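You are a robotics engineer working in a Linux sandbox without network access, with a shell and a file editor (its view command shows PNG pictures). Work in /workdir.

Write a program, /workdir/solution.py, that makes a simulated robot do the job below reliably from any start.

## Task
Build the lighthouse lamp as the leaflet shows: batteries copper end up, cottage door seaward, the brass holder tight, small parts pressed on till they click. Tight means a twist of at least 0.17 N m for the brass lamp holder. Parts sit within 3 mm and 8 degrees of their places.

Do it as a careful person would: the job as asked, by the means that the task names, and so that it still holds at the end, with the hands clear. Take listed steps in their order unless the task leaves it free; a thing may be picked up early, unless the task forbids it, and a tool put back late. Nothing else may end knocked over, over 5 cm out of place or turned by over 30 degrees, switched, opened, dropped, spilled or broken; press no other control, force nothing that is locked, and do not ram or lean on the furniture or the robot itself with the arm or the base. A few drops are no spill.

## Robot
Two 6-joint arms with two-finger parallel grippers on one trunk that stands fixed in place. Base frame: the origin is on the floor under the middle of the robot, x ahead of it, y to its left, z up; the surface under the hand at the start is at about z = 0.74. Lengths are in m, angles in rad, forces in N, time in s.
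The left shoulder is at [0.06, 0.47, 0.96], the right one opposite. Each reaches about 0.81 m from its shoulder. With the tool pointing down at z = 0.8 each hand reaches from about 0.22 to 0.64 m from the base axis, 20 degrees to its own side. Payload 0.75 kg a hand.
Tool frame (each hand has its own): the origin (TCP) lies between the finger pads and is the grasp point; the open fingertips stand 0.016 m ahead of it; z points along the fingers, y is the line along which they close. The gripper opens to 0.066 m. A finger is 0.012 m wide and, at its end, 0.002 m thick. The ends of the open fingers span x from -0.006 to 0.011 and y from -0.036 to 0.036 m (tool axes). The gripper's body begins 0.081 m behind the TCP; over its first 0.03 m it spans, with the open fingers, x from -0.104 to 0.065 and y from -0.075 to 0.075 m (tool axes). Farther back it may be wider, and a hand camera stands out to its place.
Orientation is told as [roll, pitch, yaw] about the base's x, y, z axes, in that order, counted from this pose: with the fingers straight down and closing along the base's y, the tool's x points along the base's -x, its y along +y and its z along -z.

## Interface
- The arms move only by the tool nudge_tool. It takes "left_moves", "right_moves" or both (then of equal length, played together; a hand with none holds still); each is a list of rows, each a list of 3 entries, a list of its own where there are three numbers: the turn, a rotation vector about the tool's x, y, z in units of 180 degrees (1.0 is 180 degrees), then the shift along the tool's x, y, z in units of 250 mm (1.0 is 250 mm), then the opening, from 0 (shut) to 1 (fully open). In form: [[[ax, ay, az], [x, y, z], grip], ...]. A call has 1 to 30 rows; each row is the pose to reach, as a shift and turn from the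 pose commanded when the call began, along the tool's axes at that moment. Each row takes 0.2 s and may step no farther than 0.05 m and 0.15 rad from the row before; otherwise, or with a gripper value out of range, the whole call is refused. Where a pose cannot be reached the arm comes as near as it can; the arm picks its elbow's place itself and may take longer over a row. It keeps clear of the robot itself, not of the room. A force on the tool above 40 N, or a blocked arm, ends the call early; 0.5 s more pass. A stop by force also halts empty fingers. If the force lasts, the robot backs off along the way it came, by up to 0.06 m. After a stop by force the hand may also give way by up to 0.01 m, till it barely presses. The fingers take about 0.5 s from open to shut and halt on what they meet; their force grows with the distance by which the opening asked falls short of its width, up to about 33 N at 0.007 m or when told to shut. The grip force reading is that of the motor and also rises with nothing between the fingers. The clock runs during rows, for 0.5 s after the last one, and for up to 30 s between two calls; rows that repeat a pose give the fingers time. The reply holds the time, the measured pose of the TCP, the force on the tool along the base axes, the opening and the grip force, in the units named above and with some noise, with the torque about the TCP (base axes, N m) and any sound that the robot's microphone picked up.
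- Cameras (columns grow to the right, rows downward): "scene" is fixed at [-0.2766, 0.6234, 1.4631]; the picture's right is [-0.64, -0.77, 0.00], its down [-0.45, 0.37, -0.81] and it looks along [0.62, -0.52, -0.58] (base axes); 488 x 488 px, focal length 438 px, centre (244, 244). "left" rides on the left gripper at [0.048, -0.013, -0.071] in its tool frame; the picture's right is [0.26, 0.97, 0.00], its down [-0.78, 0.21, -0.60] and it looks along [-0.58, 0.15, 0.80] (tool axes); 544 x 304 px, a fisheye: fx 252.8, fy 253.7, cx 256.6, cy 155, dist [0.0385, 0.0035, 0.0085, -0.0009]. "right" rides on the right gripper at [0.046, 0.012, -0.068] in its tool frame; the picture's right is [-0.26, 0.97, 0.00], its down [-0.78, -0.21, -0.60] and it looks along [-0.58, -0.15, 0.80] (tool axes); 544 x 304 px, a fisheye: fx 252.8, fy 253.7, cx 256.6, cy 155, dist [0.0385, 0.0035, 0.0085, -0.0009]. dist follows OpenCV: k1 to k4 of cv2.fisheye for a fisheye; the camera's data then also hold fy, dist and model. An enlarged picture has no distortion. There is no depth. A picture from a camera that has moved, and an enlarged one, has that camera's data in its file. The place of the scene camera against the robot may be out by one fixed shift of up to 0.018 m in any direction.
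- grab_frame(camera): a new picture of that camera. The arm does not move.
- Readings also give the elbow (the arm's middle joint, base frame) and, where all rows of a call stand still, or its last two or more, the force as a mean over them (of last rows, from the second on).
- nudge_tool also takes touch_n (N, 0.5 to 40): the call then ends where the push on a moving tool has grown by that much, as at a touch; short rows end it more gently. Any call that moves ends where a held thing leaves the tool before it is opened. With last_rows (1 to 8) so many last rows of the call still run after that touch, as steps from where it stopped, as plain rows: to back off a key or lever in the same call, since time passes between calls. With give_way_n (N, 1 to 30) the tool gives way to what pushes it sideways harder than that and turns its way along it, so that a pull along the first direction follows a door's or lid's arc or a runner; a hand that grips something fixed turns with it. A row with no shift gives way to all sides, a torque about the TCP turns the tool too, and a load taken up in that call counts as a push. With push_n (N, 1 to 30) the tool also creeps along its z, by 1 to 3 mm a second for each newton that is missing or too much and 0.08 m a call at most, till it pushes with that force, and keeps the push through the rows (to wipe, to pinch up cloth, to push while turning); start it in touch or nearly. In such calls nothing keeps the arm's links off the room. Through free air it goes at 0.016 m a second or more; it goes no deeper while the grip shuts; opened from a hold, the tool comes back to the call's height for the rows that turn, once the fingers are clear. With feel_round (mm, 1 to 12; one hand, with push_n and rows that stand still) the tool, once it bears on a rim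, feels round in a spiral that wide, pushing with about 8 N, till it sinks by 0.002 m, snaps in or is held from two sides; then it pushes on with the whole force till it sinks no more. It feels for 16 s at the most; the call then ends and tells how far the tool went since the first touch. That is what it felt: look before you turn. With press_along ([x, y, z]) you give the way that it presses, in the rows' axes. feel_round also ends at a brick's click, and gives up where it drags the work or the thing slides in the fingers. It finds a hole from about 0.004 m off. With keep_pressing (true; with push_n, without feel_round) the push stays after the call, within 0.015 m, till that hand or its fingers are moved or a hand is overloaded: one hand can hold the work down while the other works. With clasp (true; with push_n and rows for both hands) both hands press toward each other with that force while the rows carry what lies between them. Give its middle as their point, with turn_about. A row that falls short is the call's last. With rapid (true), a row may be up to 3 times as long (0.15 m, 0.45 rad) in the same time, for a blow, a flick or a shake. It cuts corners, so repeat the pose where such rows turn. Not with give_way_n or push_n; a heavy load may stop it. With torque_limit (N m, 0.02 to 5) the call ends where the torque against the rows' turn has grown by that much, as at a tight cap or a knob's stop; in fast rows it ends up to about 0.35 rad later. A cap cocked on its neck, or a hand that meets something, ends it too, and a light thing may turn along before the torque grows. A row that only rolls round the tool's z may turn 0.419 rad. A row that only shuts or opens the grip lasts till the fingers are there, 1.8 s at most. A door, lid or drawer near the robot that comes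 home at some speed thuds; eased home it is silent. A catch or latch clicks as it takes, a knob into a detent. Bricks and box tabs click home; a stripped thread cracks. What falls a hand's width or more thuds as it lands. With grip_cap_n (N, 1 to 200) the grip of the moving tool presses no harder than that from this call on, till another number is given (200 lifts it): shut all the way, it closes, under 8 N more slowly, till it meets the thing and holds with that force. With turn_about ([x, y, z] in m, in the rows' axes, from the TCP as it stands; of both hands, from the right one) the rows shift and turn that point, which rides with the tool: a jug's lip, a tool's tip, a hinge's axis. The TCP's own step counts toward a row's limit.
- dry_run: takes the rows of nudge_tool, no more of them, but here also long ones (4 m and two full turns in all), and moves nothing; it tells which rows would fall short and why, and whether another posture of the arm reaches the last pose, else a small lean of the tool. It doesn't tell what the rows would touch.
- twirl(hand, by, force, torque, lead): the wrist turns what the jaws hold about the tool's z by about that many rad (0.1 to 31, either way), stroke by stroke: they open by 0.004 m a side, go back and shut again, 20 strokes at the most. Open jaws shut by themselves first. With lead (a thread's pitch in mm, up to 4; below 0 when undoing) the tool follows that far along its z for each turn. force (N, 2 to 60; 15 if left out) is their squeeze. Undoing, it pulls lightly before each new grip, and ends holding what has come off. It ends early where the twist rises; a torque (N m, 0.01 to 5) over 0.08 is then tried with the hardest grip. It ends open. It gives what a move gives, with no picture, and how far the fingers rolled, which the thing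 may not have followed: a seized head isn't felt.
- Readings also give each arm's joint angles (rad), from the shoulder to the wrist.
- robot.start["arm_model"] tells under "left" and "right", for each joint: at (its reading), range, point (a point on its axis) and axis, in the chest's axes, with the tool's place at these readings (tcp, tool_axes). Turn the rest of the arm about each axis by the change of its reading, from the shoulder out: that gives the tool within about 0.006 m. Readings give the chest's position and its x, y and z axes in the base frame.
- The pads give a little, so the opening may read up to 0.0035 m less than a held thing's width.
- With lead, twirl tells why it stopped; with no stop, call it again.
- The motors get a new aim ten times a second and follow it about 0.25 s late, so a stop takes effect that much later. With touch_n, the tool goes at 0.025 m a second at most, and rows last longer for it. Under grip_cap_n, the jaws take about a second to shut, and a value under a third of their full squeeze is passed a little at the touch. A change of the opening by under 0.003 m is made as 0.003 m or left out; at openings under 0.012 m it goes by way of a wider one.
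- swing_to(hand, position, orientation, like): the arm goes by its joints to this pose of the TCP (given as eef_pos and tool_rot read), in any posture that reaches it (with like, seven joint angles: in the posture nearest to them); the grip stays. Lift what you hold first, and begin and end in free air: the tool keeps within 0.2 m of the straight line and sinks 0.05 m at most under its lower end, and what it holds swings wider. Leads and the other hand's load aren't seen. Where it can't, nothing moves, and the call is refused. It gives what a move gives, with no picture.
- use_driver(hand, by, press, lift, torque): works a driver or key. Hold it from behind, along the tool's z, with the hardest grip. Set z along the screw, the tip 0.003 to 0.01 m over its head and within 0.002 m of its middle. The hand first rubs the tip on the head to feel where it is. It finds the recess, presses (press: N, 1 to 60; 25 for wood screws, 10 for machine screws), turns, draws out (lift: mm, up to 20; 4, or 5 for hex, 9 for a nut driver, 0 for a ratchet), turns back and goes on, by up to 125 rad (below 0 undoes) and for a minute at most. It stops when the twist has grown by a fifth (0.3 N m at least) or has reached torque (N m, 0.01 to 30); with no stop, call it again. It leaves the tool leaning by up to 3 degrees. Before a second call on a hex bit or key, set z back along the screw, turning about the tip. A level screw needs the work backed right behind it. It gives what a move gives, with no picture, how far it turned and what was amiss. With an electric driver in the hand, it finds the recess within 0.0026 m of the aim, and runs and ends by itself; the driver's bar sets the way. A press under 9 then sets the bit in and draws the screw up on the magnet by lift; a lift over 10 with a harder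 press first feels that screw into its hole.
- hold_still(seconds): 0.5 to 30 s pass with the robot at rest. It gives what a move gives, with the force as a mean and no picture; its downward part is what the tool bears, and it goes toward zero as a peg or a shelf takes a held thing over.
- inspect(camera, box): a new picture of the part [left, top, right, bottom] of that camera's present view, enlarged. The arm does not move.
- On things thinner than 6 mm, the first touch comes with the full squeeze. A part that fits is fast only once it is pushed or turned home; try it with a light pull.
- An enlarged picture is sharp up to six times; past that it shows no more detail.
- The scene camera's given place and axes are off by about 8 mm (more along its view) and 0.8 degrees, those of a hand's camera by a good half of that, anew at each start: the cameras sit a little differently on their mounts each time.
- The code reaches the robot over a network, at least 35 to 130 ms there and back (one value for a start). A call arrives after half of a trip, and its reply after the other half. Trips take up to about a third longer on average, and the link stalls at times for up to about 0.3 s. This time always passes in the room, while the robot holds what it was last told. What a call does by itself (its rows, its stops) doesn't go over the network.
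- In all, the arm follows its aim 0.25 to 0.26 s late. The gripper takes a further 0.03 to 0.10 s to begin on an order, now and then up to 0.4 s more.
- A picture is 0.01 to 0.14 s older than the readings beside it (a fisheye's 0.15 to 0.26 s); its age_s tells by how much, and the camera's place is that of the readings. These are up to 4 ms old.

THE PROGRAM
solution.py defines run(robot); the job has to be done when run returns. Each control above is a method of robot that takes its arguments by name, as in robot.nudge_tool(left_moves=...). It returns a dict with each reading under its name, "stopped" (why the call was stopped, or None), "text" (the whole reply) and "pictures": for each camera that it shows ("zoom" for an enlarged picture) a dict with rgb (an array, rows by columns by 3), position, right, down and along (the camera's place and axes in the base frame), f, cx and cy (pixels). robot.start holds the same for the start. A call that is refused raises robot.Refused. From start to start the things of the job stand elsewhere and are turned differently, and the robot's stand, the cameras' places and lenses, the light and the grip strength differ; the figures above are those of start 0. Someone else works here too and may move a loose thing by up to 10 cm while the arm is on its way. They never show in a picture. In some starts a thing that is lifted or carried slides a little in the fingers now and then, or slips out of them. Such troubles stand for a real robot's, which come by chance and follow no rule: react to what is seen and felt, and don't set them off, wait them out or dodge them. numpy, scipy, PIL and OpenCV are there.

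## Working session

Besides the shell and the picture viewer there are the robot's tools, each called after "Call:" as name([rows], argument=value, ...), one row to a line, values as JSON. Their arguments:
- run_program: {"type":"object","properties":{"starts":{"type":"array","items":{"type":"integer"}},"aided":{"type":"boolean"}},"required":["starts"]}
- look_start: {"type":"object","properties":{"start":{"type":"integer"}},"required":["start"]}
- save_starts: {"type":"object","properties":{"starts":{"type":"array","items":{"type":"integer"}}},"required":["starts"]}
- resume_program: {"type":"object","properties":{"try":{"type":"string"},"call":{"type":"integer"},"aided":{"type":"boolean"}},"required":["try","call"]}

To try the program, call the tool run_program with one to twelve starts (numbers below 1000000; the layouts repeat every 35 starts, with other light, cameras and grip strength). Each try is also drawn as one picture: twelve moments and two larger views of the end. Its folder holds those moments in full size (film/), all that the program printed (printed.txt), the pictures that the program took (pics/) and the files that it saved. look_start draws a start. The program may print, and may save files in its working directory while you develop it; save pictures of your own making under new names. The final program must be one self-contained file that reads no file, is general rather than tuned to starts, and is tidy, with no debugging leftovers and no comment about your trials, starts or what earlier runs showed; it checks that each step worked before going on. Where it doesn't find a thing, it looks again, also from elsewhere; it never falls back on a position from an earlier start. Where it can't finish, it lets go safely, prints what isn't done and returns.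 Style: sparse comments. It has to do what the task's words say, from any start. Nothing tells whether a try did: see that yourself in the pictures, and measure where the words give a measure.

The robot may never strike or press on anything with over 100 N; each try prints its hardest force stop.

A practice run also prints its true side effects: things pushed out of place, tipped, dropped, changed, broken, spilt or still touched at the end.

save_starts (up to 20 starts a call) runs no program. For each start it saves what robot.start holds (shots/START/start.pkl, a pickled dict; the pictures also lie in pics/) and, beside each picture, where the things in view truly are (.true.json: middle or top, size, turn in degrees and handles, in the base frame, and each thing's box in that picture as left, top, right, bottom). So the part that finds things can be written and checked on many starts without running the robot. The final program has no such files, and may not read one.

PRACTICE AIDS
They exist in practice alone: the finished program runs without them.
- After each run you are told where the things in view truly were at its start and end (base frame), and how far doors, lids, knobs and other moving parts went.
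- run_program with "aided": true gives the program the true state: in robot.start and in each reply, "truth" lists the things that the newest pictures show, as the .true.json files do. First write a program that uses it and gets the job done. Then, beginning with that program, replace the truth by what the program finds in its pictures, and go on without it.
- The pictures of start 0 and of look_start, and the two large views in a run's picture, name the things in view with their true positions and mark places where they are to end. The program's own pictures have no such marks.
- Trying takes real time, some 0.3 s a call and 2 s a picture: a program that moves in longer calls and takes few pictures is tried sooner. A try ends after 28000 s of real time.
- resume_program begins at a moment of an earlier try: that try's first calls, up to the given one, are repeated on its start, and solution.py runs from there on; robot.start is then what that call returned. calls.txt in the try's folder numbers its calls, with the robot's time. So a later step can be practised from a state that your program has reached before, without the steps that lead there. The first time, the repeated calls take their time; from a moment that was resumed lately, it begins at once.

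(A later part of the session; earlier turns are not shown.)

```bash
cd /workdir && cat src/d_view.py src/e_arm.py src/f_see.py
```

```text
# ---------------------------------------------------------------- pictures

# Against the table's colour: redness, blueness and log brightness, then their spreads.
PAINTS = {
    "white": (-0.10, 0.28, 0.30, 0.035, 0.07, 0.28), "cream": (-0.07, -0.06, 0.35, 0.035, 0.12, 0.15),
    "slate": (-0.19, 0.50, -0.13, 0.035, 0.07, 0.17), "black": (-0.12, 0.45, -1.00, 0.08, 0.22, 0.22),
    "glass": (-0.04, -0.10, -0.45, 0.04, 0.14, 0.30), "hole": (0.00, 0.00, -0.90, 0.06, 0.16, 0.20),
    "red": (0.85, 0.14, -0.50, 0.16, 0.16, 0.22), "copper": (0.31, -0.32, -0.40, 0.09, 0.17, 0.22),
    "brass": (0.00, -0.55, -0.40, 0.07, 0.22, 0.27), "yellow": (0.02, -0.75, -0.15, 0.05, 0.20, 0.20),
    "navy": (-0.22, 1.00, -0.55, 0.11, 0.18, 0.17), "blue": (-0.42, 1.00, -0.30, 0.09, 0.16, 0.20),
    "land": (-0.30, -0.10, -0.12, 0.035, 0.07, 0.17), "sea": (-0.38, 0.66, 0.12, 0.035, 0.06, 0.15)}


def likeness(colours, mean, spread):
    return -3 * np.log1p(np.sum(np.square((colours - mean) / spread), -1) / 4) - np.log(spread).sum(-1)


class View:
    """An undistorted picture with the camera's pose T, and the things that may hide others."""

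    def __init__(self, picture, T=None):
        self.rgb, self.f = picture["rgb"], picture["f"]
        self.c = np.array([picture["cx"], picture["cy"]]) - 0.5
        self.T, self.blockers = camera_pose(picture) if T is None else T, []
        smooth = cv2.GaussianBlur(self.rgb.astype(np.float32), (0, 0), 0.8)
        self.tones = smooth @ np.float32([[0.33, 1.0, 0.5], [0.34, -1.0, 0.5], [0.33, 0.0, -1.0]])

    def weigh_colours(self):
        """For each paint, how much likelier it is than the table at each pixel; nothing where the fingers are."""
        c = cv2.GaussianBlur(self.rgb.astype(np.float32), (0, 0), 0.8) / np.float32(self.arm.wood)
        level = c.mean(2) + 0.25
        w = np.log(level / 1.25)
        colours = np.dstack([(c[..., 0] - c[..., 1]) / level + 0.085 * w, (c[..., 2] - c[..., 1]) / level - 0.27 * w, w])
        shade = np.clip(-w, 0, 0.7)[..., None]
        table = likeness(colours, np.float32([0.008, -0.01, 0]), np.float32([0.02, 0.05, 0.22]) + shade * np.float32([0.03, 0.12, 0]))
        self.evidence = {name: np.clip(likeness(colours, np.float32(v[:3]), np.float32(v[3:])) - table, -4, 14) for name, v in PAINTS.items()}
        best = np.max(list(self.evidence.values()), 0)
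        self.evidence = {name: np.clip(np.minimum(e, e - best + 5) / 3, -1, 1) for name, e in self.evidence.items()}
        self.evidence["any"], self.free = np.zeros_like(w), np.ones(w.shape, np.uint8)
        self.bare = (np.abs(colours) < np.float32([0.075, 0.17, 0.45])).all(2)
        self.ignore(self.blockers)

    def ignore(self, things, margin=2):
        self.free &= 1 - cv2.dilate(self.mask(things), np.ones((2 * margin + 1,) * 2))
        for evidence in self.evidence.values():
            evidence *= self.free

    def mask(self, things):
        image = np.zeros(self.rgb.shape[:2], np.uint8)
        for mesh, T in things:
            corners = np.clip(self.pixel(apply(T, mesh.V)), -9000, 9000).round().astype(np.int32)
            for face in corners[mesh.F[mesh.facing(apply(inv(T), self.T[:3, 3]))]]:
                cv2.fillConvexPoly(image, face, 1)
        return image

    def render(self, mesh, T, across=20):
        """A grid of pixels on the mesh, their paints, and the area that each stands for."""
        u = self.pixel(apply(T, mesh.V))
        low, size = u.min(0), np.ptp(u, axis=0)
        step = max(1.0, math.sqrt(size.prod()) / across)
        grid = low + step * (np.mgrid[:size[0] / step, :size[1] / step].reshape(2, -1).T + 0.5)
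        depth, face = mesh.cast(apply(inv(T), self.T[:3, 3]), self.ray(grid) @ T[:3, :3])
        return grid[depth < 9], mesh.paint[face[depth < 9]], step * step

    def support(self, u, paint):
        """The evidence for these paints at these pixels, which may be stacked along a first axis."""
        u, out = np.reshape(u, (-1, len(paint), 2)).astype(np.float32), 0
        for name in np.unique(paint):
            out += cv2.remap(self.evidence[name], u[:, paint == name], None, cv2.INTER_NEAREST).sum(1)
        return out

    def pixel(self, P):
        v = apply(inv(self.T), P)
        return self.c + self.f * v[..., :2] / np.maximum(v[..., 2:], 1e-3)

    def ray(self, u):
        d = (np.asarray(u, float) - self.c) / self.f
        return np.concatenate([d, np.ones(d.shape[:-1] + (1,))], -1) @ self.T[:3, :3].T

    def on_level(self, u, z):
        d = self.ray(u)
        return self.T[:3, 3] + d * (z - self.T[2, 3]) / np.minimum(d[..., 2:], -1e-3)

    def inside(self, u, margin=3):
        return np.all((u > margin) & (u < np.array(self.rgb.shape[1::-1]) - 1 - margin), axis=-1)

    def hidden(self, P, things, slack=0.0008):
        eye, out = self.T[:3, 3], np.zeros(len(P), bool)
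        for mesh, T in things:
            rays = (P - eye) @ T[:3, :3]
            out |= mesh.cast(apply(inv(T), eye), rays)[0] < 1 - slack / np.linalg.norm(rays, axis=1)
        return out

    def outline(self, mesh, T, count=400):
        """Points, directions and weights along the mesh's visible edges, in its own frame."""
        A, B, weight = mesh.edges(apply(inv(T), self.T[:3, 3]))
        length = np.minimum(np.linalg.norm(self.pixel(apply(T, A)) - self.pixel(apply(T, B)), axis=1), 1500)
        ends = np.cumsum(length)
        at = np.arange(1, ends[-1], max(2.5, ends[-1] / (2.5 * count)))
        k = np.searchsorted(ends, at)
        P = B[k] + (A[k] - B[k]) * ((ends[k] - at) / length[k])[:, None]
        keep = np.flatnonzero(self.inside(self.pixel(apply(T, P))))
        keep = keep[~self.hidden(apply(T, P[keep]), [(mesh, T)] + self.blockers)]
        return P[keep], (B - A)[k[keep]], weight[k[keep]]

    def sample(self, image, u):
        u = u.astype(np.float32)
        return cv2.remap(image, u[..., 0], u[..., 1], cv2.INTER_LINEAR, borderMode=cv2.BORDER_REPLICATE)

    def find_edges(self, u, n, reach):
        """Offsets and strengths of the four clearest edges along each normal."""
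        s = np.arange(-int(reach) - 3, int(reach) + 4)
        along = n[:, ::-1] * (1, -1)
        line = sum(self.sample(self.tones, (u + k * along)[:, None] + s[None, :, None] * n[:, None]) for k in (-1.5, 0, 1.5))
        g = np.linalg.norm(line[:, 2:] - line[:, :-2], axis=2) / 3
        a, b, c = g[:, :-2], g[:, 1:-1], g[:, 2:]
        height = np.where((b > a) & (b >= c), b, 0) / (line[:, 2:-2, 0] / 3 + 25)
        offset = s[2:-2] + 0.5 * (a - c) / np.minimum(a - 2 * b + c, -1e-6)
        best = np.argsort(-height, axis=1)[:, :4]
        return np.take_along_axis(offset, best, 1), np.take_along_axis(height, best, 1)

    def edge_rows(self, mesh, T, reach, count=400):
        """Linear equations for a step of T from the edges found near the outline."""
        P, D, weight = self.outline(mesh, T, count)
        if len(P) < 8:
            return np.zeros((0, 6)), np.zeros((0, 4)), np.zeros((0, 4)), np.zeros(0)
        W = apply(T, P)
        u = self.pixel(W)
        t = self.pixel(apply(T, P + D * 1e-3)) - u
        n = t[:, ::-1] * (1, -1) / np.maximum(np.linalg.norm(t, axis=1), 1e-12)[:, None]
        offset, height = self.find_edges(u, n, reach)
        v = apply(inv(self.T), W)
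        g = (np.c_[n, -np.sum(n * v[:, :2], axis=1) / v[:, 2]] * (self.f / v[:, 2:])) @ self.T[:3, :3].T
        return np.c_[g, np.cross(W - T[:3, 3], g)], offset, height, weight


def camera_pose(picture):
    u, _, v = np.linalg.svd(np.array([picture["right"], picture["down"], picture["along"]], float).T)
    return pose(picture["position"], u @ v)


class Fit:
    """A pose fitted to a picture's edges; score is the share of the outline that lies on an edge."""

    def __init__(self, view, mesh, T, spread, reaches=(12, 6, 3), start=None, axes=None, count=400):
        B = np.kron(np.eye(2), np.eye(3) if axes is None else axes)
        prior = B @ np.diag(1 / np.square(spread)) @ B.T
        self.T, self.score, self.count, self.info = T if start is None else start, 0.0, 0, np.zeros((6, 6))
        for reach in reaches:
            J, offset, height, weight = view.edge_rows(mesh, self.T, reach, count)
            if not len(J):
                self.score = 0.0
                return
            trust = np.clip(height / 0.04 - 0.4, 0, 1) * np.sqrt(height / np.maximum(height.max(1), 1e-6)[:, None])
            step, off = np.zeros(6), gap(self.T, T)
            for sigma in np.maximum(reach * np.array([0.6, 0.45, 0.33, 0.25, 0.2, 0.2]), 0.7):
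                like = trust * np.exp(-0.5 * ((offset - (J @ step)[:, None]) / sigma) ** 2)
                total = like.sum(1)
                aim = (like * offset).sum(1) / np.maximum(total, 1e-9)
                w = weight * total / (total + 0.15) / (sigma ** 2 * max(1.0, len(J) / 150))
                self.info = (J.T * w) @ J
                step = np.linalg.solve(self.info + prior, (J.T * w) @ aim - prior @ off)
            self.T = moved(self.T, step)
            hit = ((np.abs(offset - (J @ step)[:, None]) < 1.5) & (trust > 0.3)).any(1)
            self.score, self.count = float(hit @ weight / weight.sum()), int(hit.sum())


# ---------------------------------------------------------------- arms

OPEN = 0.066
LOW = np.array([-2.4, -1.72, 0.42, -2.1, 0.2, -2.9])
HIGH = np.array([2.4, 1.15, 2.95, 2.1, 2.1, 2.9])
SAG = np.array([0, 2.75, 2.35, 5, 5, 0]) * 1e-3
PLAY = np.array([2.2, 3.6, 2.9, 2.2, 2.8, 2.5]) * 1e-3
DEAD_BAND = np.array([1.2, 2.0, 3.0, 2.5, 2.5, 2.5]) * 1e-3
STIFFNESS = np.array([150.0, 300, 320, 45, 100, 20])


def read_pose(reply, hand):
    return pose(reply[hand + "_eef_pos"], Rotation.from_euler("xyz", reply[hand + "_tool_rot"]).as_matrix() @ DOWN_TOOL)


class Arm:
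    """One arm. Poses are true ones: the motors' readings with the joints' offsets put right."""

    def __init__(self, robot, hand):
        self.robot, self.hand, self.side = robot, hand, 1 if hand == "left" else -1
        self.shoulder = np.array([0.06, 0.47 * self.side, 0.96])
        self.offsets, self.bias, self.way = np.zeros(6), np.zeros(6), np.zeros(6)
        self.reply, self.opening, self.sounds = robot.start, OPEN, []
        self.held = self.hold = self.wood = None
        self.command, self.synced = read_pose(robot.start, hand), False
        self.told_mount = inv(self.command) @ camera_pose(robot.start["pictures"][hand])
        self.lens, self.mount = robot.start["pictures"][hand], self.told_mount

    def links(self, q):
        upper = rot_z(q[..., 0]) @ rot_y(q[..., 1])
        fore = upper @ rot_y(q[..., 2])
        R = fore @ rot_z(q[..., 3]) @ rot_y(q[..., 4]) @ rot_z(q[..., 5])
        elbow = self.shoulder + upper @ (0.06, 0, 0.3)
        wrist = elbow + 0.3 * fore[..., 2]
        return elbow, wrist, pose(wrist + 0.1997 * R[..., 2], R)

    def forward(self, q):
        return self.links(q)[2]

    def inverse(self, T):
        """Joint angles for tool poses; a pose out of reach gives a stretched elbow."""
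        w = T[..., :3, 3] - 0.1997 * T[..., :3, 2] - self.shoulder
        a, b, kink = math.hypot(0.06, 0.3), 0.3, math.atan2(0.06, 0.3)
        d = np.linalg.norm(w, axis=-1)
        q0 = np.arctan2(w[..., 1], w[..., 0])
        q1 = np.arccos(w[..., 2] / d) - np.arccos(np.clip((a * a + d * d - b * b) / (2 * a * d), -1, 1)) - kink
        q2 = math.pi - np.arccos(np.clip((a * a + b * b - d * d) / (2 * a * b), -1, 1)) + kink
        M = rot_y(-q1 - q2) @ rot_z(-q0) @ T[..., :3, :3]
        return np.stack([q0, q1, q2, np.arctan2(M[..., 1, 2], M[..., 0, 2]), np.arccos(np.clip(M[..., 2, 2], -1, 1)),
                         np.arctan2(M[..., 2, 1], -M[..., 2, 0])], -1)

    def room(self, q):
        """How far the joints are from their nearest limit."""
        return np.minimum(q - self.offsets - LOW, HIGH - q + self.offsets).min(-1)

    def tucked(self, q):
        """The arm drawn in and up, facing the same way."""
        return np.array([q[0], -0.35, 1.95, *q[3:]])

    def jacobian(self, q):
        return np.array([gap(self.forward(q + 1e-5 * e), self.forward(q)) for e in np.eye(6)]).T / 1e-5

    @property
    def joints(self):
        return self.inverse(read_pose(self.reply, self.hand)) + self.offsets

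    @property
    def tool(self):
        return self.forward(self.joints)

    @property
    def width(self):
        return self.reply[self.hand + "_gripper_width"]

    @property
    def force(self):
        return np.array(self.reply.get(self.hand + "_mean force", self.reply[self.hand + "_force"]))

    def lead(self, q, way):
        """How far the command has to be ahead of joints that move this way, for weight and friction."""
        elbow, wrist, T = self.links(q)
        forearm = unit(wrist - elbow)
        across = np.array([-math.sin(q[0]), math.cos(q[0]), 0])
        hand = np.cross(0.71 * T[:3, 2], -UP)
        lower = hand + np.cross(12.4 * (wrist - elbow), -UP)
        whole = lower + np.cross(21.2 * (elbow - self.shoulder), -UP)
        weight = np.array([0, whole @ across, lower @ across, hand @ forearm, hand @ unit(np.cross(forearm, T[:3, 2])), 0])
        return way * (PLAY + 0.48 * SAG * np.abs(weight)) - SAG * weight

    def call(self, name, **options):
        self.reply = getattr(self.robot, name)(**options)
        self.sounds += [word for word in ("click", "thud", "crack") if word in self.reply["text"]]
        return self.reply

    def send(self, commands, **options):
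        """Plays commanded poses, with rows put in where they are too far apart."""
        rows = []
        for A, B in zip([self.command, *commands], commands):
            step = gap(B, A)
            rows += list(between(A, B, max(1, math.ceil(norm(step[:3]) / 0.048), math.ceil(norm(step[3:]) / 0.145))))
        for k in range(0, len(rows), 30):
            steps = [inv(self.command) @ T for T in rows[k:k + 30]]
            moves = [[(rotvec(T[:3, :3]) / math.pi).tolist(), (T[:3, 3] / 0.25).tolist(), self.opening / OPEN] for T in steps]
            self.call("nudge_tool", **{self.hand + "_moves": moves}, **options)
            self.command = rows[k:k + 30][-1]
            if self.reply["stopped"]:
                self.lose_command()
                return False
        return True

    def lose_command(self):
        self.synced = False
        self.command = self.forward(self.joints - self.offsets + self.lead(self.joints, 0))

    def sync(self):
        """Makes the commanded pose known again; for free air only."""
        if not self.synced:
            self.command = self.forward(self.joints - self.offsets + self.lead(self.joints, 0))
            turn = Rotation.from_matrix(self.command[:3, :3] @ DOWN_TOOL).as_euler("xyz")
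            self.call("swing_to", hand=self.hand, position=self.command[:3, 3].tolist(), orientation=turn.tolist(),
                      like=list(self.reply[self.hand + "_joint angles"]))
            self.synced, self.bias = not self.reply["stopped"], np.zeros(6)

    def give(self, q, force, torque=0.0):
        """How far the joints yield to a force downward and a twist about the vertical."""
        return self.jacobian(q).T @ np.array([0, 0, -force, 0, 0, torque]) / STIFFNESS

    def follow(self, path, learn=True, force=0.0):
        """Runs through joint angles, one row each, with the command leading by what the joints will trail."""
        last, push = self.joints, self.give(path[-1], force)
        commands, far = [], np.abs(path[-1] - last).max() > 0.3
        for q in path + push:
            self.way = np.where(np.abs(q - last) > DEAD_BAND, np.sign(q - last), self.way)
            commands.append(self.forward(q - self.offsets + self.lead(q, self.way) + self.bias * (not far)))
            last = np.where((q - last) * self.way > 0, q, last)
        if not self.send(commands + commands[-1:] * 3):
            raise Trouble(f"the {self.hand} arm was stopped: {self.reply['stopped']}")
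        if learn and not force:
            self.bias = self.bias * (not far) + (0.6 if far else 0.35) * np.clip(path[-1] - self.joints, -0.012, 0.012)

    def line(self, T, step=0.02, learn=True, force=0.0):
        """Moves straight to T, by so much a row."""
        change = gap(T, self.tool)
        count = max(1, math.ceil(norm(change[:3]) / step), math.ceil(norm(change[3:]) / 0.13))
        path = self.inverse(between(self.tool, T, count))
        if self.room(path).min() < -0.14 or np.abs(np.diff(path, axis=0, prepend=[self.joints])).max() > 0.7:
            raise Trouble(f"the {self.hand} arm cannot reach")
        self.follow(path, learn, force)

    def settle(self, T, within=0.0006, tries=4):
        for _ in range(tries):
            if norm(self.tool[:3, 3] - T[:3, 3]) < within:
                break
            self.line(T)

    def press(self, T, force, torque=0.0):
        """Leans on what the tool touches at T."""
        q = self.inverse(T)
        push = self.give(q, force, torque)
        self.way = np.clip(push / PLAY, -1, 1)
        command = self.forward(q - self.offsets + self.lead(q, self.way) + push)
        return self.send([*between(self.command, command, 3), command, command])

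    def swing(self, start, goal):
        """The joint angles on the way from start to goal, about a row apart."""
        ends = self.forward(np.linspace(start, goal, 9))
        shift = np.linalg.norm(np.diff(ends[:, :3, 3], axis=0), axis=1).max()
        turn = np.linalg.norm(np.diff(ends[:, :3, :3], axis=0), axis=(1, 2)).max() / math.sqrt(2)
        return np.linspace(start, goal, math.ceil(8 * max(shift / 0.042, turn / 0.13) + 1e-6) + 1)[1:]

    def fingers(self, opening, **options):
        self.opening = min(max(opening, 0.0), OPEN)
        self.send([self.command] * 2, **options)

    def look(self, target=None, radius=1.0):
        """An enlarged picture round a point, or a wide one, with the camera's true pose."""
        centre, half = np.array([256.0, 140.0]), 140.0
        if target is not None:
            v = apply(inv(self.tool @ self.mount), target)
            off = angle(v, UP)
            centre = np.array([self.lens["cx"], self.lens["cy"]]) + self.lens["f"] * off * (1 + 0.04 * off * off) * unit(v[:2])
            half = np.clip(self.lens["f"] * radius / norm(v), 42, 140)
        centre = np.clip(centre, 10, (534, 294))
        box = np.clip([*(centre - half), *(centre + half)], 0, (544, 304, 544, 304))
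        picture = self.robot.inspect(camera=self.hand, box=box.tolist())["pictures"]["zoom"]
        view = View(picture)
        view.arm, view.width, view.read = self, self.width, self.inverse(view.T @ inv(self.told_mount))
        return self.aim(view)

    def aim(self, view):
        view.tool = self.forward(view.read + self.offsets)
        view.T, view.blockers = view.tool @ self.mount, [(finger_mesh(view.width), view.tool)]
        return view


# ---------------------------------------------------------------- finding things

def on_table(P):
    return (P[..., 0] > 0.15) & (P[..., 0] < 0.86) & (np.abs(P[..., 1]) < 0.78)


def judge(view, thing):
    """The share of the thing that is in view, and how well the colours there agree."""
    u, paint, _ = view.render(thing.mesh, thing.T)
    if not len(u):
        return 0.0, 0.0
    seen = cv2.remap(view.free, u[None].astype(np.float32), None, cv2.INTER_NEAREST)[0] > 0
    return seen.mean(), view.support(u, paint)[0] / max((seen & (paint != "any")).sum(), 1)


def guesses(view, kind, centre, area):
    """The resting poses of a kind that best cover a patch of its paint, with the evidence for each."""
    found, spot = [], view.on_level(centre, TABLE + kind.mesh.middle[2])
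    for tilt in kind.tilts:
        for yaw in kind.yaws(tilt):
            T = kind.resting(spot, tilt, yaw)
            u, paint, each = view.render(kind.mesh, T, 60 if kind.name == "rack" else 16)
            u, paint = u[paint != "any"], paint[paint != "any"]
            if not 0.3 < len(u) * each / area < 12:
                break
            reach = 0.3 * np.ptp(u, axis=0).max() + 2
            shifts = centre - u.mean(0) + np.mgrid[-1:1:13j, -1:1:13j].reshape(2, -1).T * reach
            if kind.name == "rack":
                shifts = centre - u
            score = view.support(u + shifts[:, None], paint) * each
            middle = apply(T, kind.mesh.middle)
            found.append((score.max(), kind.resting(view.on_level(view.pixel(middle) + shifts[score.argmax()], middle[2]), tilt, yaw)))
    return sorted(found, key=lambda item: -item[0])


def slid(view, mesh, T, reach, plane=np.eye(3)[:2]):
    """The pose, slid in a plane to where the mesh's paints fit best, and the evidence for it there."""
    u, paint, each = view.render(mesh, T)
    if not len(u):
        return T, 0.0
    middle, shifts = apply(T, mesh.middle), np.mgrid[-1:1:21j, -1:1:21j].reshape(2, -1).T @ plane * reach
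    score = view.support(u + (view.pixel(middle + shifts) - view.pixel(middle))[:, None], paint)
    return shifted(T, shifts[score >= score.max() - 0.02 * len(u)].mean(0)), score.max() * each


def spot_things(view, kinds, within=None):
    """Everything in a picture that looks like one of these kinds."""
    found = []
    for paint in {kind.paint for kind in kinds}:
        evidence = np.maximum(view.evidence[paint], view.evidence[{"navy": "blue", "brass": "yellow"}.get(paint, paint)])
        patches = cv2.morphologyEx((evidence > 0.6).astype(np.uint8), cv2.MORPH_CLOSE, np.ones((3, 3)))
        _, _, stats, centres = cv2.connectedComponentsWithStats(patches)
        for area, centre in zip(stats[1:, 4], centres[1:]):
            spot = view.on_level(centre, TABLE + 0.015)
            true_area = area * (apply(inv(view.T), spot)[2] / view.f / MM) ** 2
            if not on_table(spot) or not 40 < true_area < 9000 or area < 25 or (within and norm(spot - within[0]) > within[1]):
                continue
            tries = [(score, kind, T) for kind in kinds if kind.paint == paint for score, T in guesses(view, kind, centre, area)[:2]]
            most = max([item[0] for item in tries] + [0.4 * area])
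            for score, kind, T in tries:
                if score > 0.7 * most:
                    reach = np.clip(0.003 * view.f / norm(spot - view.T[:3, 3]), 5, 14)
                    fit = Fit(view, kind.mesh, T, [0.005, 0.005, 0.0012, 0.01, 0.01, 0.2], (reach, 0.6 * reach, 3), count=150)
                    thing = Thing(kind, fit.T)
                    share, agreement = judge(view, thing)
                    thing.quality = fit.score * max(agreement, 0) ** 0.5 * min(1, score / most) * np.interp(share, (0.45, 0.6, 0.9), (0, 0.8, 1))
                    if thing.quality > 0.4:
                        found.append(thing)
    return found


def choose(sightings, kinds):
    """The things that the sightings, a list for each picture, best agree on."""
    flat = [thing for things in sightings for thing in things]

    def votes(thing):
        return sum(max([other.quality ** 6 for other in things if other.kind is thing.kind and norm(other.middle - thing.middle) < 0.016]
                       + [0]) for things in sightings) + 0.5 * thing.quality ** 6

    chosen = []
    for thing in sorted(flat, key=votes, reverse=True):
        if thing.kind in kinds and sum(other.kind is thing.kind for other in chosen) < thing.kind.count and all(
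                norm((other.middle - thing.middle)[:2]) > 0.8 * (other.kind.size[1] + thing.kind.size[1]) + 0.004 for other in chosen):
            chosen.append(thing)
    return chosen
```

```bash
cd /workdir && cat src/g_room.py src/h_plan.py src/i_survey.py
```

```text
# ---------------------------------------------------------------- keeping clear

GRID = 0.002
FLOOR_PLAN = np.dstack([*np.meshgrid(np.arange(500) * GRID, np.arange(900) * GRID - 0.9), np.full((900, 500), TABLE)])


def cell(P):
    return np.clip(((P[..., :2] - FLOOR_PLAN[0, 0, :2]) / GRID).round().astype(np.int32), 0, (499, 899))


def disc(radius):
    return cv2.getStructuringElement(cv2.MORPH_ELLIPSE, (2 * radius + 1,) * 2)


def shell(*spans, step=12):
    """Points on the faces of a box given in mm."""
    P = np.stack(np.meshgrid(*(np.linspace(a, b, math.ceil((b - a) / step) + 1) for a, b in spans)), -1).reshape(-1, 3)
    return P[((P == P.min(0)) | (P == P.max(0))).any(1)] * MM


def body_points(side):
    return np.vstack([shell((-36, 28), (-84, 84), (-100, -68)), shell((-120, -36), (-20, 20), (-136, -93)),
                      shell((35, 67), sorted((0, -25 * side)), (-90, -68)), shell((-36, 36), (-36, 36), (-235, -110), step=18)])


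def finger_points(width):
    z = np.array([16.1, 11, 5, -3, -13, -25, -36, -47, -58])
    x0, x1, y0, y1 = (np.interp(z, (-47, -25, 16.1), v) for v in ((-27, -15.8, -1), (27, 16.8, 8.9), (6, 4, 0), (29, 20.4, 1.6)))
    return np.vstack([np.c_[x0 + a * (x1 - x0), side * (width / MM / 2 + y), z]
                      for side in (1, -1) for a in (0, 0.33, 0.67, 1) for y in (y0, (y0 + y1) / 2, y1)]) * MM


class Heights:
    """The room as a height for each spot of the table, also grown sideways in steps."""

    def __init__(self, ground, things=()):
        self.map = ground.astype(np.float32)
        for mesh, T in things:
            faces, layer = apply(T, mesh.V)[mesh.F[mesh.N @ T[2, :3] > -0.2]], np.zeros_like(self.map)
            tops = faces[..., 2].max(1)
            for corners, top in zip(cell(faces[np.argsort(tops)]), np.sort(tops)):
                cv2.fillConvexPoly(layer, corners, top)
            np.maximum(self.map, layer, out=self.map)
        self.grown = np.dstack([self.map, *(cv2.dilate(self.map, disc(r)) for r in (1, 3, 6, 10))])

    def clearance(self, T, points):
        """About how far the points, in each of the poses, stay from everything; 0.02 at most."""
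        P = points.astype(np.float32) @ np.swapaxes(T[..., :3, :3], -1, -2).astype(np.float32) + T[..., None, :3, 3].astype(np.float32)
        i = cell(P)
        above = np.maximum(P[..., 2:] - self.grown[i[..., 1], i[..., 0]], np.float32([-9, 0.0015, 0.003, 0.007, 0.013]))
        return np.minimum(above.min((-1, -2)), 0.02)

    def round_arm(self, arm, q):
        elbow, wrist, T = arm.links(q)
        forearm = pose(wrist[..., None, :] + (elbow - wrist)[..., None, :] * np.linspace(0.1, 0.7, 5)[:, None])
        return np.minimum(self.clearance(T, body_points(arm.side)),
                          self.clearance(forearm, shell((-35, 35), (-35, 35), (-40, -39), step=24)).min(-1))

    def in_sight(self, eye, point, short=0.04):
        """Whether nothing stands between the eyes and the point, but for its nearest surroundings."""
        way = eye - point
        length = np.linalg.norm(way, axis=-1)[..., None, None]
        P = point[..., None, :] + way[..., None, :] / length * (short + (length - short) * np.linspace(0, 1, 40)[:, None])
        i = cell(P)
        return (P[..., 2] > self.grown[i[..., 1], i[..., 0], 2]).all(-1)

    def route(self, arm, goal, load):
        """Joint angles that lead to the goal with the arm and the load's points in the clear, or None."""
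        def margin(q):
            return np.minimum(self.round_arm(arm, q), self.clearance(arm.forward(q), load))

        def stops(q):
            T = arm.forward(q)
            inward = unit((arm.shoulder - T[:3, 3]) * (1, 1, 0))
            raised = [arm.inverse(shifted(T, UP * up + inward * back)) for up in (0.03, 0.07, 0.12, 0.18, 0.25) for back in (0, 0.08)]
            raised += [q - (0, turn, fold, 0, 0, 0) for turn in (0.15, 0.3, 0.5, 0.7) for fold in (0, -0.5 * turn, -turn)]
            least = min(margin(q) - 0.001, 0.012)
            return [q] + [p for p in raised if arm.room(p) > min(arm.room(q), 0) - 0.01 and np.abs(p - q).max() < 1.2
                          and margin(p) > 0.012 and margin(np.linspace(q, p, 14)).min() > least]

        def length(ends):
            return sum(norm((b - a) * (1, 1, 1, 0.4, 0.5, 0.2)) for a, b in zip(ends, ends[1:]))

        def free(a, b):
            count = 3 * len(arm.swing(a, b)) + 1
            near = np.linspace(0, count / 12, count)
            least = np.minimum(0.012, np.minimum(margin(a) + 0.012 * (near > 1), margin(b) + 0.012 * (near[::-1] > 1)) - 0.001)
            return (margin(np.linspace(a, b, count)) > least).all()

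        start = arm.joints
        if free(start, goal):
            return arm.swing(start, goal)
        ways = [[start, a, b, goal] for a in stops(start) for b in stops(goal)]
        ways = sorted(ways, key=length)[:150] + sorted(([start, a, arm.tucked(a), arm.tucked(b), b, goal] for _, a, b, _ in ways), key=length)[:80]
        for ends in ways:
            if all(free(a, b) for a, b in zip(ends[1:-2], ends[2:-1])):
                return np.vstack([arm.swing(a, b) for a, b in zip(ends, ends[1:]) if norm(a - b) > 0])
        return None


# ---------------------------------------------------------------- planning grips

BACK_OFF = pose([0, 0, -0.045])
PITCHES = np.radians(np.arange(-180, 180, 7.5))
DEPTHS = (0.006, 0.0095, 0.0125)


def holds_of(kind):
    """The poses that a part may have in the fingers."""
    return np.array([pose([0.004, 0, depth], rot_y(pitch)) @ pose(-kind.grip) @ spin(flip)
                     for pitch in PITCHES for depth in DEPTHS for flip in (0, math.pi)[:1 + (kind.name == "cottage")]])


def spins_of(kind, T):
    """The poses of a part that are as good as T."""
    if kind.turns:
        return T @ spin(np.array([0, math.pi][:1 + (kind.name != "cottage")]))
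    if abs(T[2, 2]) > 0.98:
        return T @ spin(np.radians(np.arange(0, 360, 10)))
    return T @ spin(math.atan2(T[2, 1], T[2, 0]) + np.array([0, math.pi]))


def stance_costs(arm, heights, tools, opening, rise=0.025, back_off=True):
    """What it costs to grip or let go at each tool pose, and to come and go; infinite where it cannot be done."""
    T, costs = tools.reshape(-1, 4, 4), np.full(tools.shape[:-2], np.inf)
    k = np.flatnonzero(T[:, 2, 2] < -0.3)
    q = arm.inverse(np.stack([T[k], T[k] @ BACK_OFF if back_off else T[k], shifted(T[k], UP * rise)]))
    room = arm.room(q).min(0)
    keep = (room > 0.02) & (np.abs(q - q[0]).max((0, 2)) < 0.9)
    k, q, room = k[keep], q[:, keep], room[keep]
    fingers = heights.clearance(T[k], finger_points(opening))
    keep = fingers > 0.001
    k, q, room, fingers = k[keep], q[:, keep], room[keep], fingers[keep]
    body = heights.round_arm(arm, q[:1 + back_off]).min(0, initial=1)
    lean = np.arccos(np.clip(-T[k, 2, 2], -1, 1))
    cost = (lean / 0.7) ** 2 + 0.1 / (room + 0.05) + ((0.02 - body) / 0.01) ** 2 + 0.0015 / fingers + 0.1 / q[0, :, 4] ** 2
    costs.flat[k] = np.where(body > 0.004, cost, np.inf)
    return costs


def gape(kind):
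    return min(kind.width + 0.018, OPEN)


def slack(kind):
    return min(kind.width + 0.009, OPEN)


class Stop:
    """A pose at which a part is picked up or put down, with the best tool pose and its cost for each arm and hold."""

    def __init__(self, arms, heights, kind, T, holds, opening, rise=0.025, back_off=True):
        self.T, tools = T, spins_of(kind, T) @ inv(holds)[:, None]
        costs = np.array([stance_costs(arm, heights, tools, opening, rise, back_off) for arm in arms])
        self.costs, self.tools = costs.min(2), tools[np.arange(len(holds)), costs.argmin(2)]
        self.settled = self


def rise_over(heights, kind, T):
    """How far above this pose the part is clear of all that lies under it."""
    i = cell(apply(T, np.vstack([kind.mesh.V * (k, k, 1) for k in (0, 0.5, 1)])))
    return max(heights.grown[i[:, 1], i[:, 0], 3].max() - apply(T, kind.mesh.V)[:, 2].min(), 0.01) + 0.014


def view_poses(arm, heights, point, distance, facing=None, short=0.06):
    """Joint angles from which the hand's camera sees the point, with their costs."""
    R = rot_z(np.radians(np.arange(0, 360, 15)))[:, None] @ rot_y(-np.radians(np.arange(-30, 50, 10))) @ DOWN_TOOL
    R = R.reshape(-1, 3, 3)
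    sight = R @ unit([-0.42, 0.11 * arm.side, 0.9])
    T = pose(point - sight * distance - R @ arm.mount[:3, 3], R)
    q = arm.inverse(T)
    keep = (arm.room(q) > 0.03) & heights.in_sight(point - sight * distance, np.broadcast_to(point, sight.shape), short)
    q, T, sight = q[keep], T[keep], sight[keep]
    keep = np.minimum(heights.round_arm(arm, q), heights.clearance(T, finger_points(OPEN))) > 0.015
    q, sight = q[keep], sight[keep]
    odd = (np.arccos(-sight[:, 2]) - 0.5) ** 2
    if facing is not None:
        odd = 4 * np.min([1 + sight @ unit(side * facing + UP * 0.8) for side in (1, -1)], 0)
    return q, 4 * odd + 0.3 * np.linalg.norm((q - arm.joints) * (1, 1, 1, 0.5, 0.5, 0.5), axis=1)


def alike(kind, T, near):
    """The pose that looks like T and is turned most like near."""
    if kind.name == "chimney" and T[:3, 2] @ near[:3, 2] < 0:
        T = T @ MARKS[kind.name][3]
    M = T[:3, :3].T @ near[:3, :3]
    turn = math.atan2(M[1, 0] - M[0, 1], M[0, 0] + M[1, 1])
    return T @ spin(round(turn / math.pi) * math.pi if kind.turns else turn)


def halts(arms, heights, thing, holds, spots):
    """Ways to put a part down in between. The buoy may be let go at a slant, from which it rocks upright."""
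    kind, stops = thing.kind, []
    for spot in spots:
        for tilt in kind.tilts:
            if tilt == 0 or abs(tilt - thing.tilt) < 0.15 or (thing.tilt > 2.4 and tilt < 2.4):
                stops += [Stop(arms, heights, kind, kind.resting(spot, tilt, yaw), holds, gape(kind)) for yaw in kind.yaws(tilt)[::2]]
            if tilt == 0 and kind.name == "buoy" and thing.tilt > 1.7:
                upright = stops[-1]
                for yaw in kind.yaws(1)[::2]:
                    stops.append(Stop(arms, heights, kind, kind.resting(spot, 0.45, yaw), holds, gape(kind)))
                    stops[-1].settled = upright
    return stops


def plan(arms, heights, thing, goal, spots):
    """The first leg of the cheapest way to the goal: the arm, its tool pose, and where to put the part down, if at all."""
    kind, holds = thing.kind, holds_of(thing.kind)
    shallow = 40 * (holds @ [*kind.grip, 1])[:, 2]
    stops = [Stop(arms, heights, kind, thing.T, holds, gape(kind)),
             Stop(arms, heights, kind, goal, holds, slack(kind), rise_over(heights, kind, goal), False)]
    if not (stops[0].costs + stops[1].costs).min() < 9:
        stops += halts(arms, heights, thing, holds, spots())
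    hidden = np.maximum(holds[:, 0, 2] + 0.2, 0) ** 2 * 12
    into = np.array([(stop.costs + shallow + hidden * (1 if stop is stops[1] else 0.3)).ravel() for stop in stops])
    out_of = np.array([(stop.settled.costs + shallow).ravel() for stop in stops])
    legs = np.array([(costs + into).min(1) for costs in out_of]) + 4
    to_go = legs[:, 1]
    for _ in range(3):
        to_go = np.minimum(to_go, (legs + to_go)[:, 2:].min(1, initial=np.inf))
    to_go[:2] = np.inf, 0
    second = (legs[0] + to_go).argmin()
    if not np.isfinite(legs[0, second] + to_go[second]):
        raise Trouble(f"the {kind.name} cannot be brought to its place")
    k, hold = divmod((out_of[0] + into[second]).argmin(), len(holds))
    return arms[k], stops[0].tools[k, hold], None if second == 1 else stops[second]


# ---------------------------------------------------------------- getting to know the table

SWEEP = ((0.24, 0), (0.32, 0), (0.40, 0), (0.44, 0.15), (0.46, 0.35), (0.47, 0.52))


def fit_mount(arm, views):
    """Finds the camera's place on the hand from the fingers, which are what stays dark in all pictures."""
    clean = np.sort(np.stack([view.rgb for view in views]), 0)[-3]
    grey = cv2.GaussianBlur(clean.mean(2), (0, 0), 1.5)
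    outline = np.dstack([(grey > 0.5 * np.percentile(grey, 80)) * 150 + 20] * 3).astype(np.uint8)
    lens, T = dict(f=views[0].f, cx=views[0].c[0] + 0.5, cy=views[0].c[1] + 0.5), np.eye(4)
    for rgb, reaches in ((outline, (60, 40, 20, 10, 5)), (clean, (5, 3, 3))):
        T = Fit(View(dict(lens, rgb=rgb), arm.told_mount), finger_mesh(views[0].width), np.eye(4), [0.005] * 3 + [0.012] * 3, reaches, T).T
    arm.mount = inv(T) @ arm.told_mount
    arm.wood = np.median(np.concatenate([view.rgb[:150].reshape(-1, 3)[::7] for view in views]), 0)


def spot_base(view):
    """The base's rough pose by its land and sea, with the evidence for it."""
    P = FLOOR_PLAN[::2, ::2] + UP * 0.022
    u = view.pixel(P)
    seen = view.sample(np.dstack([view.evidence["land"], view.evidence["sea"]]), u)
    seen = np.maximum(seen, 0) * view.inside(u)[..., None]
    grid, best = np.dstack(np.meshgrid(*[np.arange(-35, 36) * 2 * GRID] * 2)), (0, None)
    if seen.sum((0, 1)).min() > 60:
        for yaw in np.radians(np.arange(0, 360, 7.5)):
            x, y = np.moveaxis(grid @ rot_z(yaw)[:2, :2] / MM, -1, 0)
            slab = (np.abs(x) < 67) & (np.abs(y) < 104)
            land = slab & (x > -22) & (np.hypot(x - ROD[0], y - ROD[1]) > 35) & ((np.abs(x - CELLS[0]) > 20) | (np.abs(y - CELLS[1]) > 34))
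            match = cv2.matchTemplate(seen, np.dstack([land, slab & (x < -28)]).astype(np.float32) * 2 - 0.5, cv2.TM_CCORR)
            i, j = np.unravel_index(match.argmax(), match.shape)
            if match[i, j] > best[0]:
                best = (match[i, j], pose([*P[i + 35, j + 35, :2], TABLE], rot_z(yaw)))
    return best


def fit_base(view):
    evidence, T = spot_base(view)
    if evidence > 400:
        fit = Fit(view, BASE, T, [0.02] * 3 + [0.06] * 3, (24, 16, 10, 6, 3, 3))
        if fit.score > 0.7 and fit.count > 120:
            return fit
    return None


def calibrate(arms, sightings):
    """Finds the joints' offsets, the cameras' places and the base's pose from the base as seen in many postures."""
    def misfit(x):
        base, out = pose([x[0], x[1], TABLE], rot_z(x[2])), []
        for arm, (offsets, step) in zip(arms, x[3:].reshape(2, 2, 6)):
            out += [offsets / 0.05, step / ([0.0005] * 3 + [0.003] * 3)]
            out += [gap(arm.forward(view.read + offsets) @ moved(arm.mount, step) @ seen, base) / ([0.0003] * 3 + [0.0015] * 3) * weight
                    for view, seen, weight in sightings if view.arm is arm]
        return np.concatenate(out)

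    rough = sightings[-1][0].T @ sightings[-1][1]
    x = least_squares(misfit, np.r_[rough[:2, 3], yaw_of(rough), np.zeros(24)], loss="soft_l1", f_scale=2).x
    for arm, (offsets, step) in zip(arms, x[3:].reshape(2, 2, 6)):
        arm.offsets, arm.mount = offsets, moved(arm.mount, step)
    return pose([x[0], x[1], TABLE], rot_z(x[2]))


def from_above(views, images):
    """The mean of one image for each picture, laid on the table, and how many pictures show each spot."""
    total, count = np.zeros((2, *FLOOR_PLAN.shape[:2]))
    for view, image in zip(views, images):
        u = view.pixel(FLOOR_PLAN)
        seen = view.inside(u) & (view.sample(view.free, u) > 0)
        total, count = total + seen * view.sample(image.astype(np.float32), u), count + seen
    return total / np.maximum(count, 1), count


def find_leaflet(views):
    """The leaflet's pose from the foot of the largest white patch."""
    white = from_above(views, [view.evidence["white"] > 0.3 for view in views])[0] > 0.6
    white &= on_table(FLOOR_PLAN) & (FLOOR_PLAN[..., 0] > 0.45) & (np.abs(FLOOR_PLAN[..., 1]) < 0.55)
    _, labels, stats, _ = cv2.connectedComponentsWithStats(cv2.morphologyEx(white.astype(np.uint8), cv2.MORPH_CLOSE, disc(3)))
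    if stats[1:, 4].max(initial=0) < 4000:
        return None
    patch = labels == 1 + stats[1:, 4].argmax()
    rows = np.flatnonzero(patch.any(1))
    x, y = FLOOR_PLAN[rows, patch[rows].argmax(1), :2].T
    slope, foot = theilslopes(x, y, method="joint")[:2]
    near = x < foot + slope * y + 0.03
    middle = (y[near].min() + y[near].max()) / 2
    return pose([foot + slope * middle, middle, TABLE], rot_z(-math.atan(slope)))


class Room:
    """What is known of the table, and the arms' ways about it."""

    def __init__(self, robot):
        self.arms = [Arm(robot, hand) for hand in ("left", "right")]
        self.base, self.fixed, self.loose, self.built = None, [], [], {}
        self.ground = np.where(FLOOR_PLAN[..., 0] < 0.68, TABLE + 0.165, TABLE + 0.3)
        self.bare = self.cached = None

    def solids(self, skip=None):
        return [*self.fixed, *([] if self.base is None else [(BASE, self.base)]),
                *((thing.mesh, thing.T) for thing in [*self.loose, *self.built.values()] if thing is not skip)]

    def heights(self, skip=None):
        solids = self.solids(skip)
        key = b"".join(T.tobytes() for _, T in solids), id(self.ground)
        if not self.cached or self.cached[0] != key:
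            self.cached = key, Heights(self.ground, solids)
        return self.cached[1]

    def travel(self, arm, goal, skip=None):
        for other in self.arms:
            if other is not arm:
                self.park(other)
        self.move(arm, goal, skip)

    def move(self, arm, goal, skip=None):
        load = finger_points(max(arm.width, arm.opening))
        if arm.held:
            load = np.vstack([load, apply(arm.hold, arm.held.mesh.V)])
        arm.sync()
        path = self.heights(skip).route(arm, goal, load)
        if path is None:
            raise Trouble(f"the {arm.hand} arm has no free way")
        arm.follow(path)

    def park(self, arm):
        rest = pose([0.25, 0.6 * arm.side, 1.05], DOWN_TOOL)
        if norm(arm.tool[:3, 3] - rest[:3, 3]) > 0.05:
            self.move(arm, arm.inverse(rest))

    def view_of(self, point, distance, radius, facing=None):
        """Takes the handiest free camera to where it sees the point."""
        options = [(cost + (arm.tool[1, 3] * arm.side > 0.55), k, q) for k, arm in enumerate(self.arms) if not arm.held
                   for scale in (1, 1.4) for q, cost in zip(*view_poses(arm, self.heights(), point, distance * scale, facing))
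                   for cost in [cost + 2 * scale]]
        if not options:
            raise Trouble("no camera can get a view")
        _, k, q = min(options, key=lambda option: option[0])
        self.travel(self.arms[k], q)
        return self.arms[k].look(point, radius)

    def sweep(self, arm, shift=0.0):
        """Pictures of the arm's half of the table."""
        views = []
        for y, rows in ((0.46, SWEEP), (0.15, SWEEP[::-1])):
            for x, lean in rows:
                R = rot_y(-lean) @ rot_z(-0.26 * arm.side) @ DOWN_TOOL
                q = arm.inverse(pose([x + shift / 3, (y + shift) * arm.side, 1.04], R))
                if arm.room(q) > 0 and self.heights().round_arm(arm, q) > 0.015:
                    self.travel(arm, q)
                    views.append(arm.look())
        return views

    def survey(self):
        views, sightings = [], []
        for arm in self.arms:
            arm.sync()
        for arm in self.arms:
            views += self.sweep(arm)
            fit_mount(arm, [view for view in views if view.arm is arm])
        for view in views:
            view.arm.aim(view).weigh_colours()
            fit = fit_base(view)
            if fit:
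                sightings.append((view, inv(view.T) @ fit.T, 0.5))
        if not sightings:
            raise Trouble("the base is not to be seen")
        middle = np.median([(view.T @ seen)[:3, 3] for view, seen, _ in sightings], 0) + UP * 0.03
        for arm in self.arms[::-1]:
            for q in self.varied_postures(arm, middle):
                self.travel(arm, q)
                view = arm.look(middle, 0.16)
                view.weigh_colours()
                fit = fit_base(view)
                if fit:
                    sightings.append((view, inv(view.T) @ fit.T, 1.0))
        self.base = calibrate(self.arms, sightings)
        self.take_stock([view.arm.aim(view) for view in views])

    def varied_postures(self, arm, point, count=7):
        options = np.vstack([view_poses(arm, self.heights(), point, distance, short=distance)[0] for distance in (0.27, 0.33)])
        chosen = [options[np.linalg.norm(options - arm.joints, axis=1).argmin()]]
        while len(chosen) < count:
            apart = np.linalg.norm((options[:, None] - chosen) * (2, 1.5, 1, 1, 1.5, 0.7), axis=2).min(1)
            chosen.append(options[apart.argmax()])
        return sorted(chosen, key=lambda q: q[3] + q[5])

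    def take_stock(self, views):
        leaflet = find_leaflet(views)
        self.fixed = [] if leaflet is None else [(LEAFLET, leaflet)]
        sightings = []
        for view in views:
            view.ignore(self.solids())
            sightings.append(spot_things(view, KINDS.values()))
        things = choose(sightings, KINDS.values())
        self.fixed += [(thing.mesh, thing.T) for thing in things if thing.kind.name == "rack"]
        self.loose = [thing for thing in things if thing.kind.name != "rack"]
        for view in views:
            view.ignore(self.solids(), 7)
        bare, count = from_above(views, [view.bare for view in views])
        self.bare = ((bare > 0.5) | (count == 0)) & (cv2.morphologyEx((bare > 0.5).astype(np.uint8), cv2.MORPH_CLOSE, disc(30)) > 0)
        clutter = cv2.morphologyEx(((bare < 0.2) & (count > 0) & (FLOOR_PLAN[..., 0] > 0.3)).astype(np.uint8), cv2.MORPH_OPEN, disc(5))
        self.ground = TABLE + np.maximum(0.03 * clutter, 0.025 * (FLOOR_PLAN[..., 0] < 0.17))
        for arm in self.arms:
            self.ground[np.linalg.norm((FLOOR_PLAN - arm.shoulder)[..., :2], axis=2) < 0.08] = TABLE + 0.12
```

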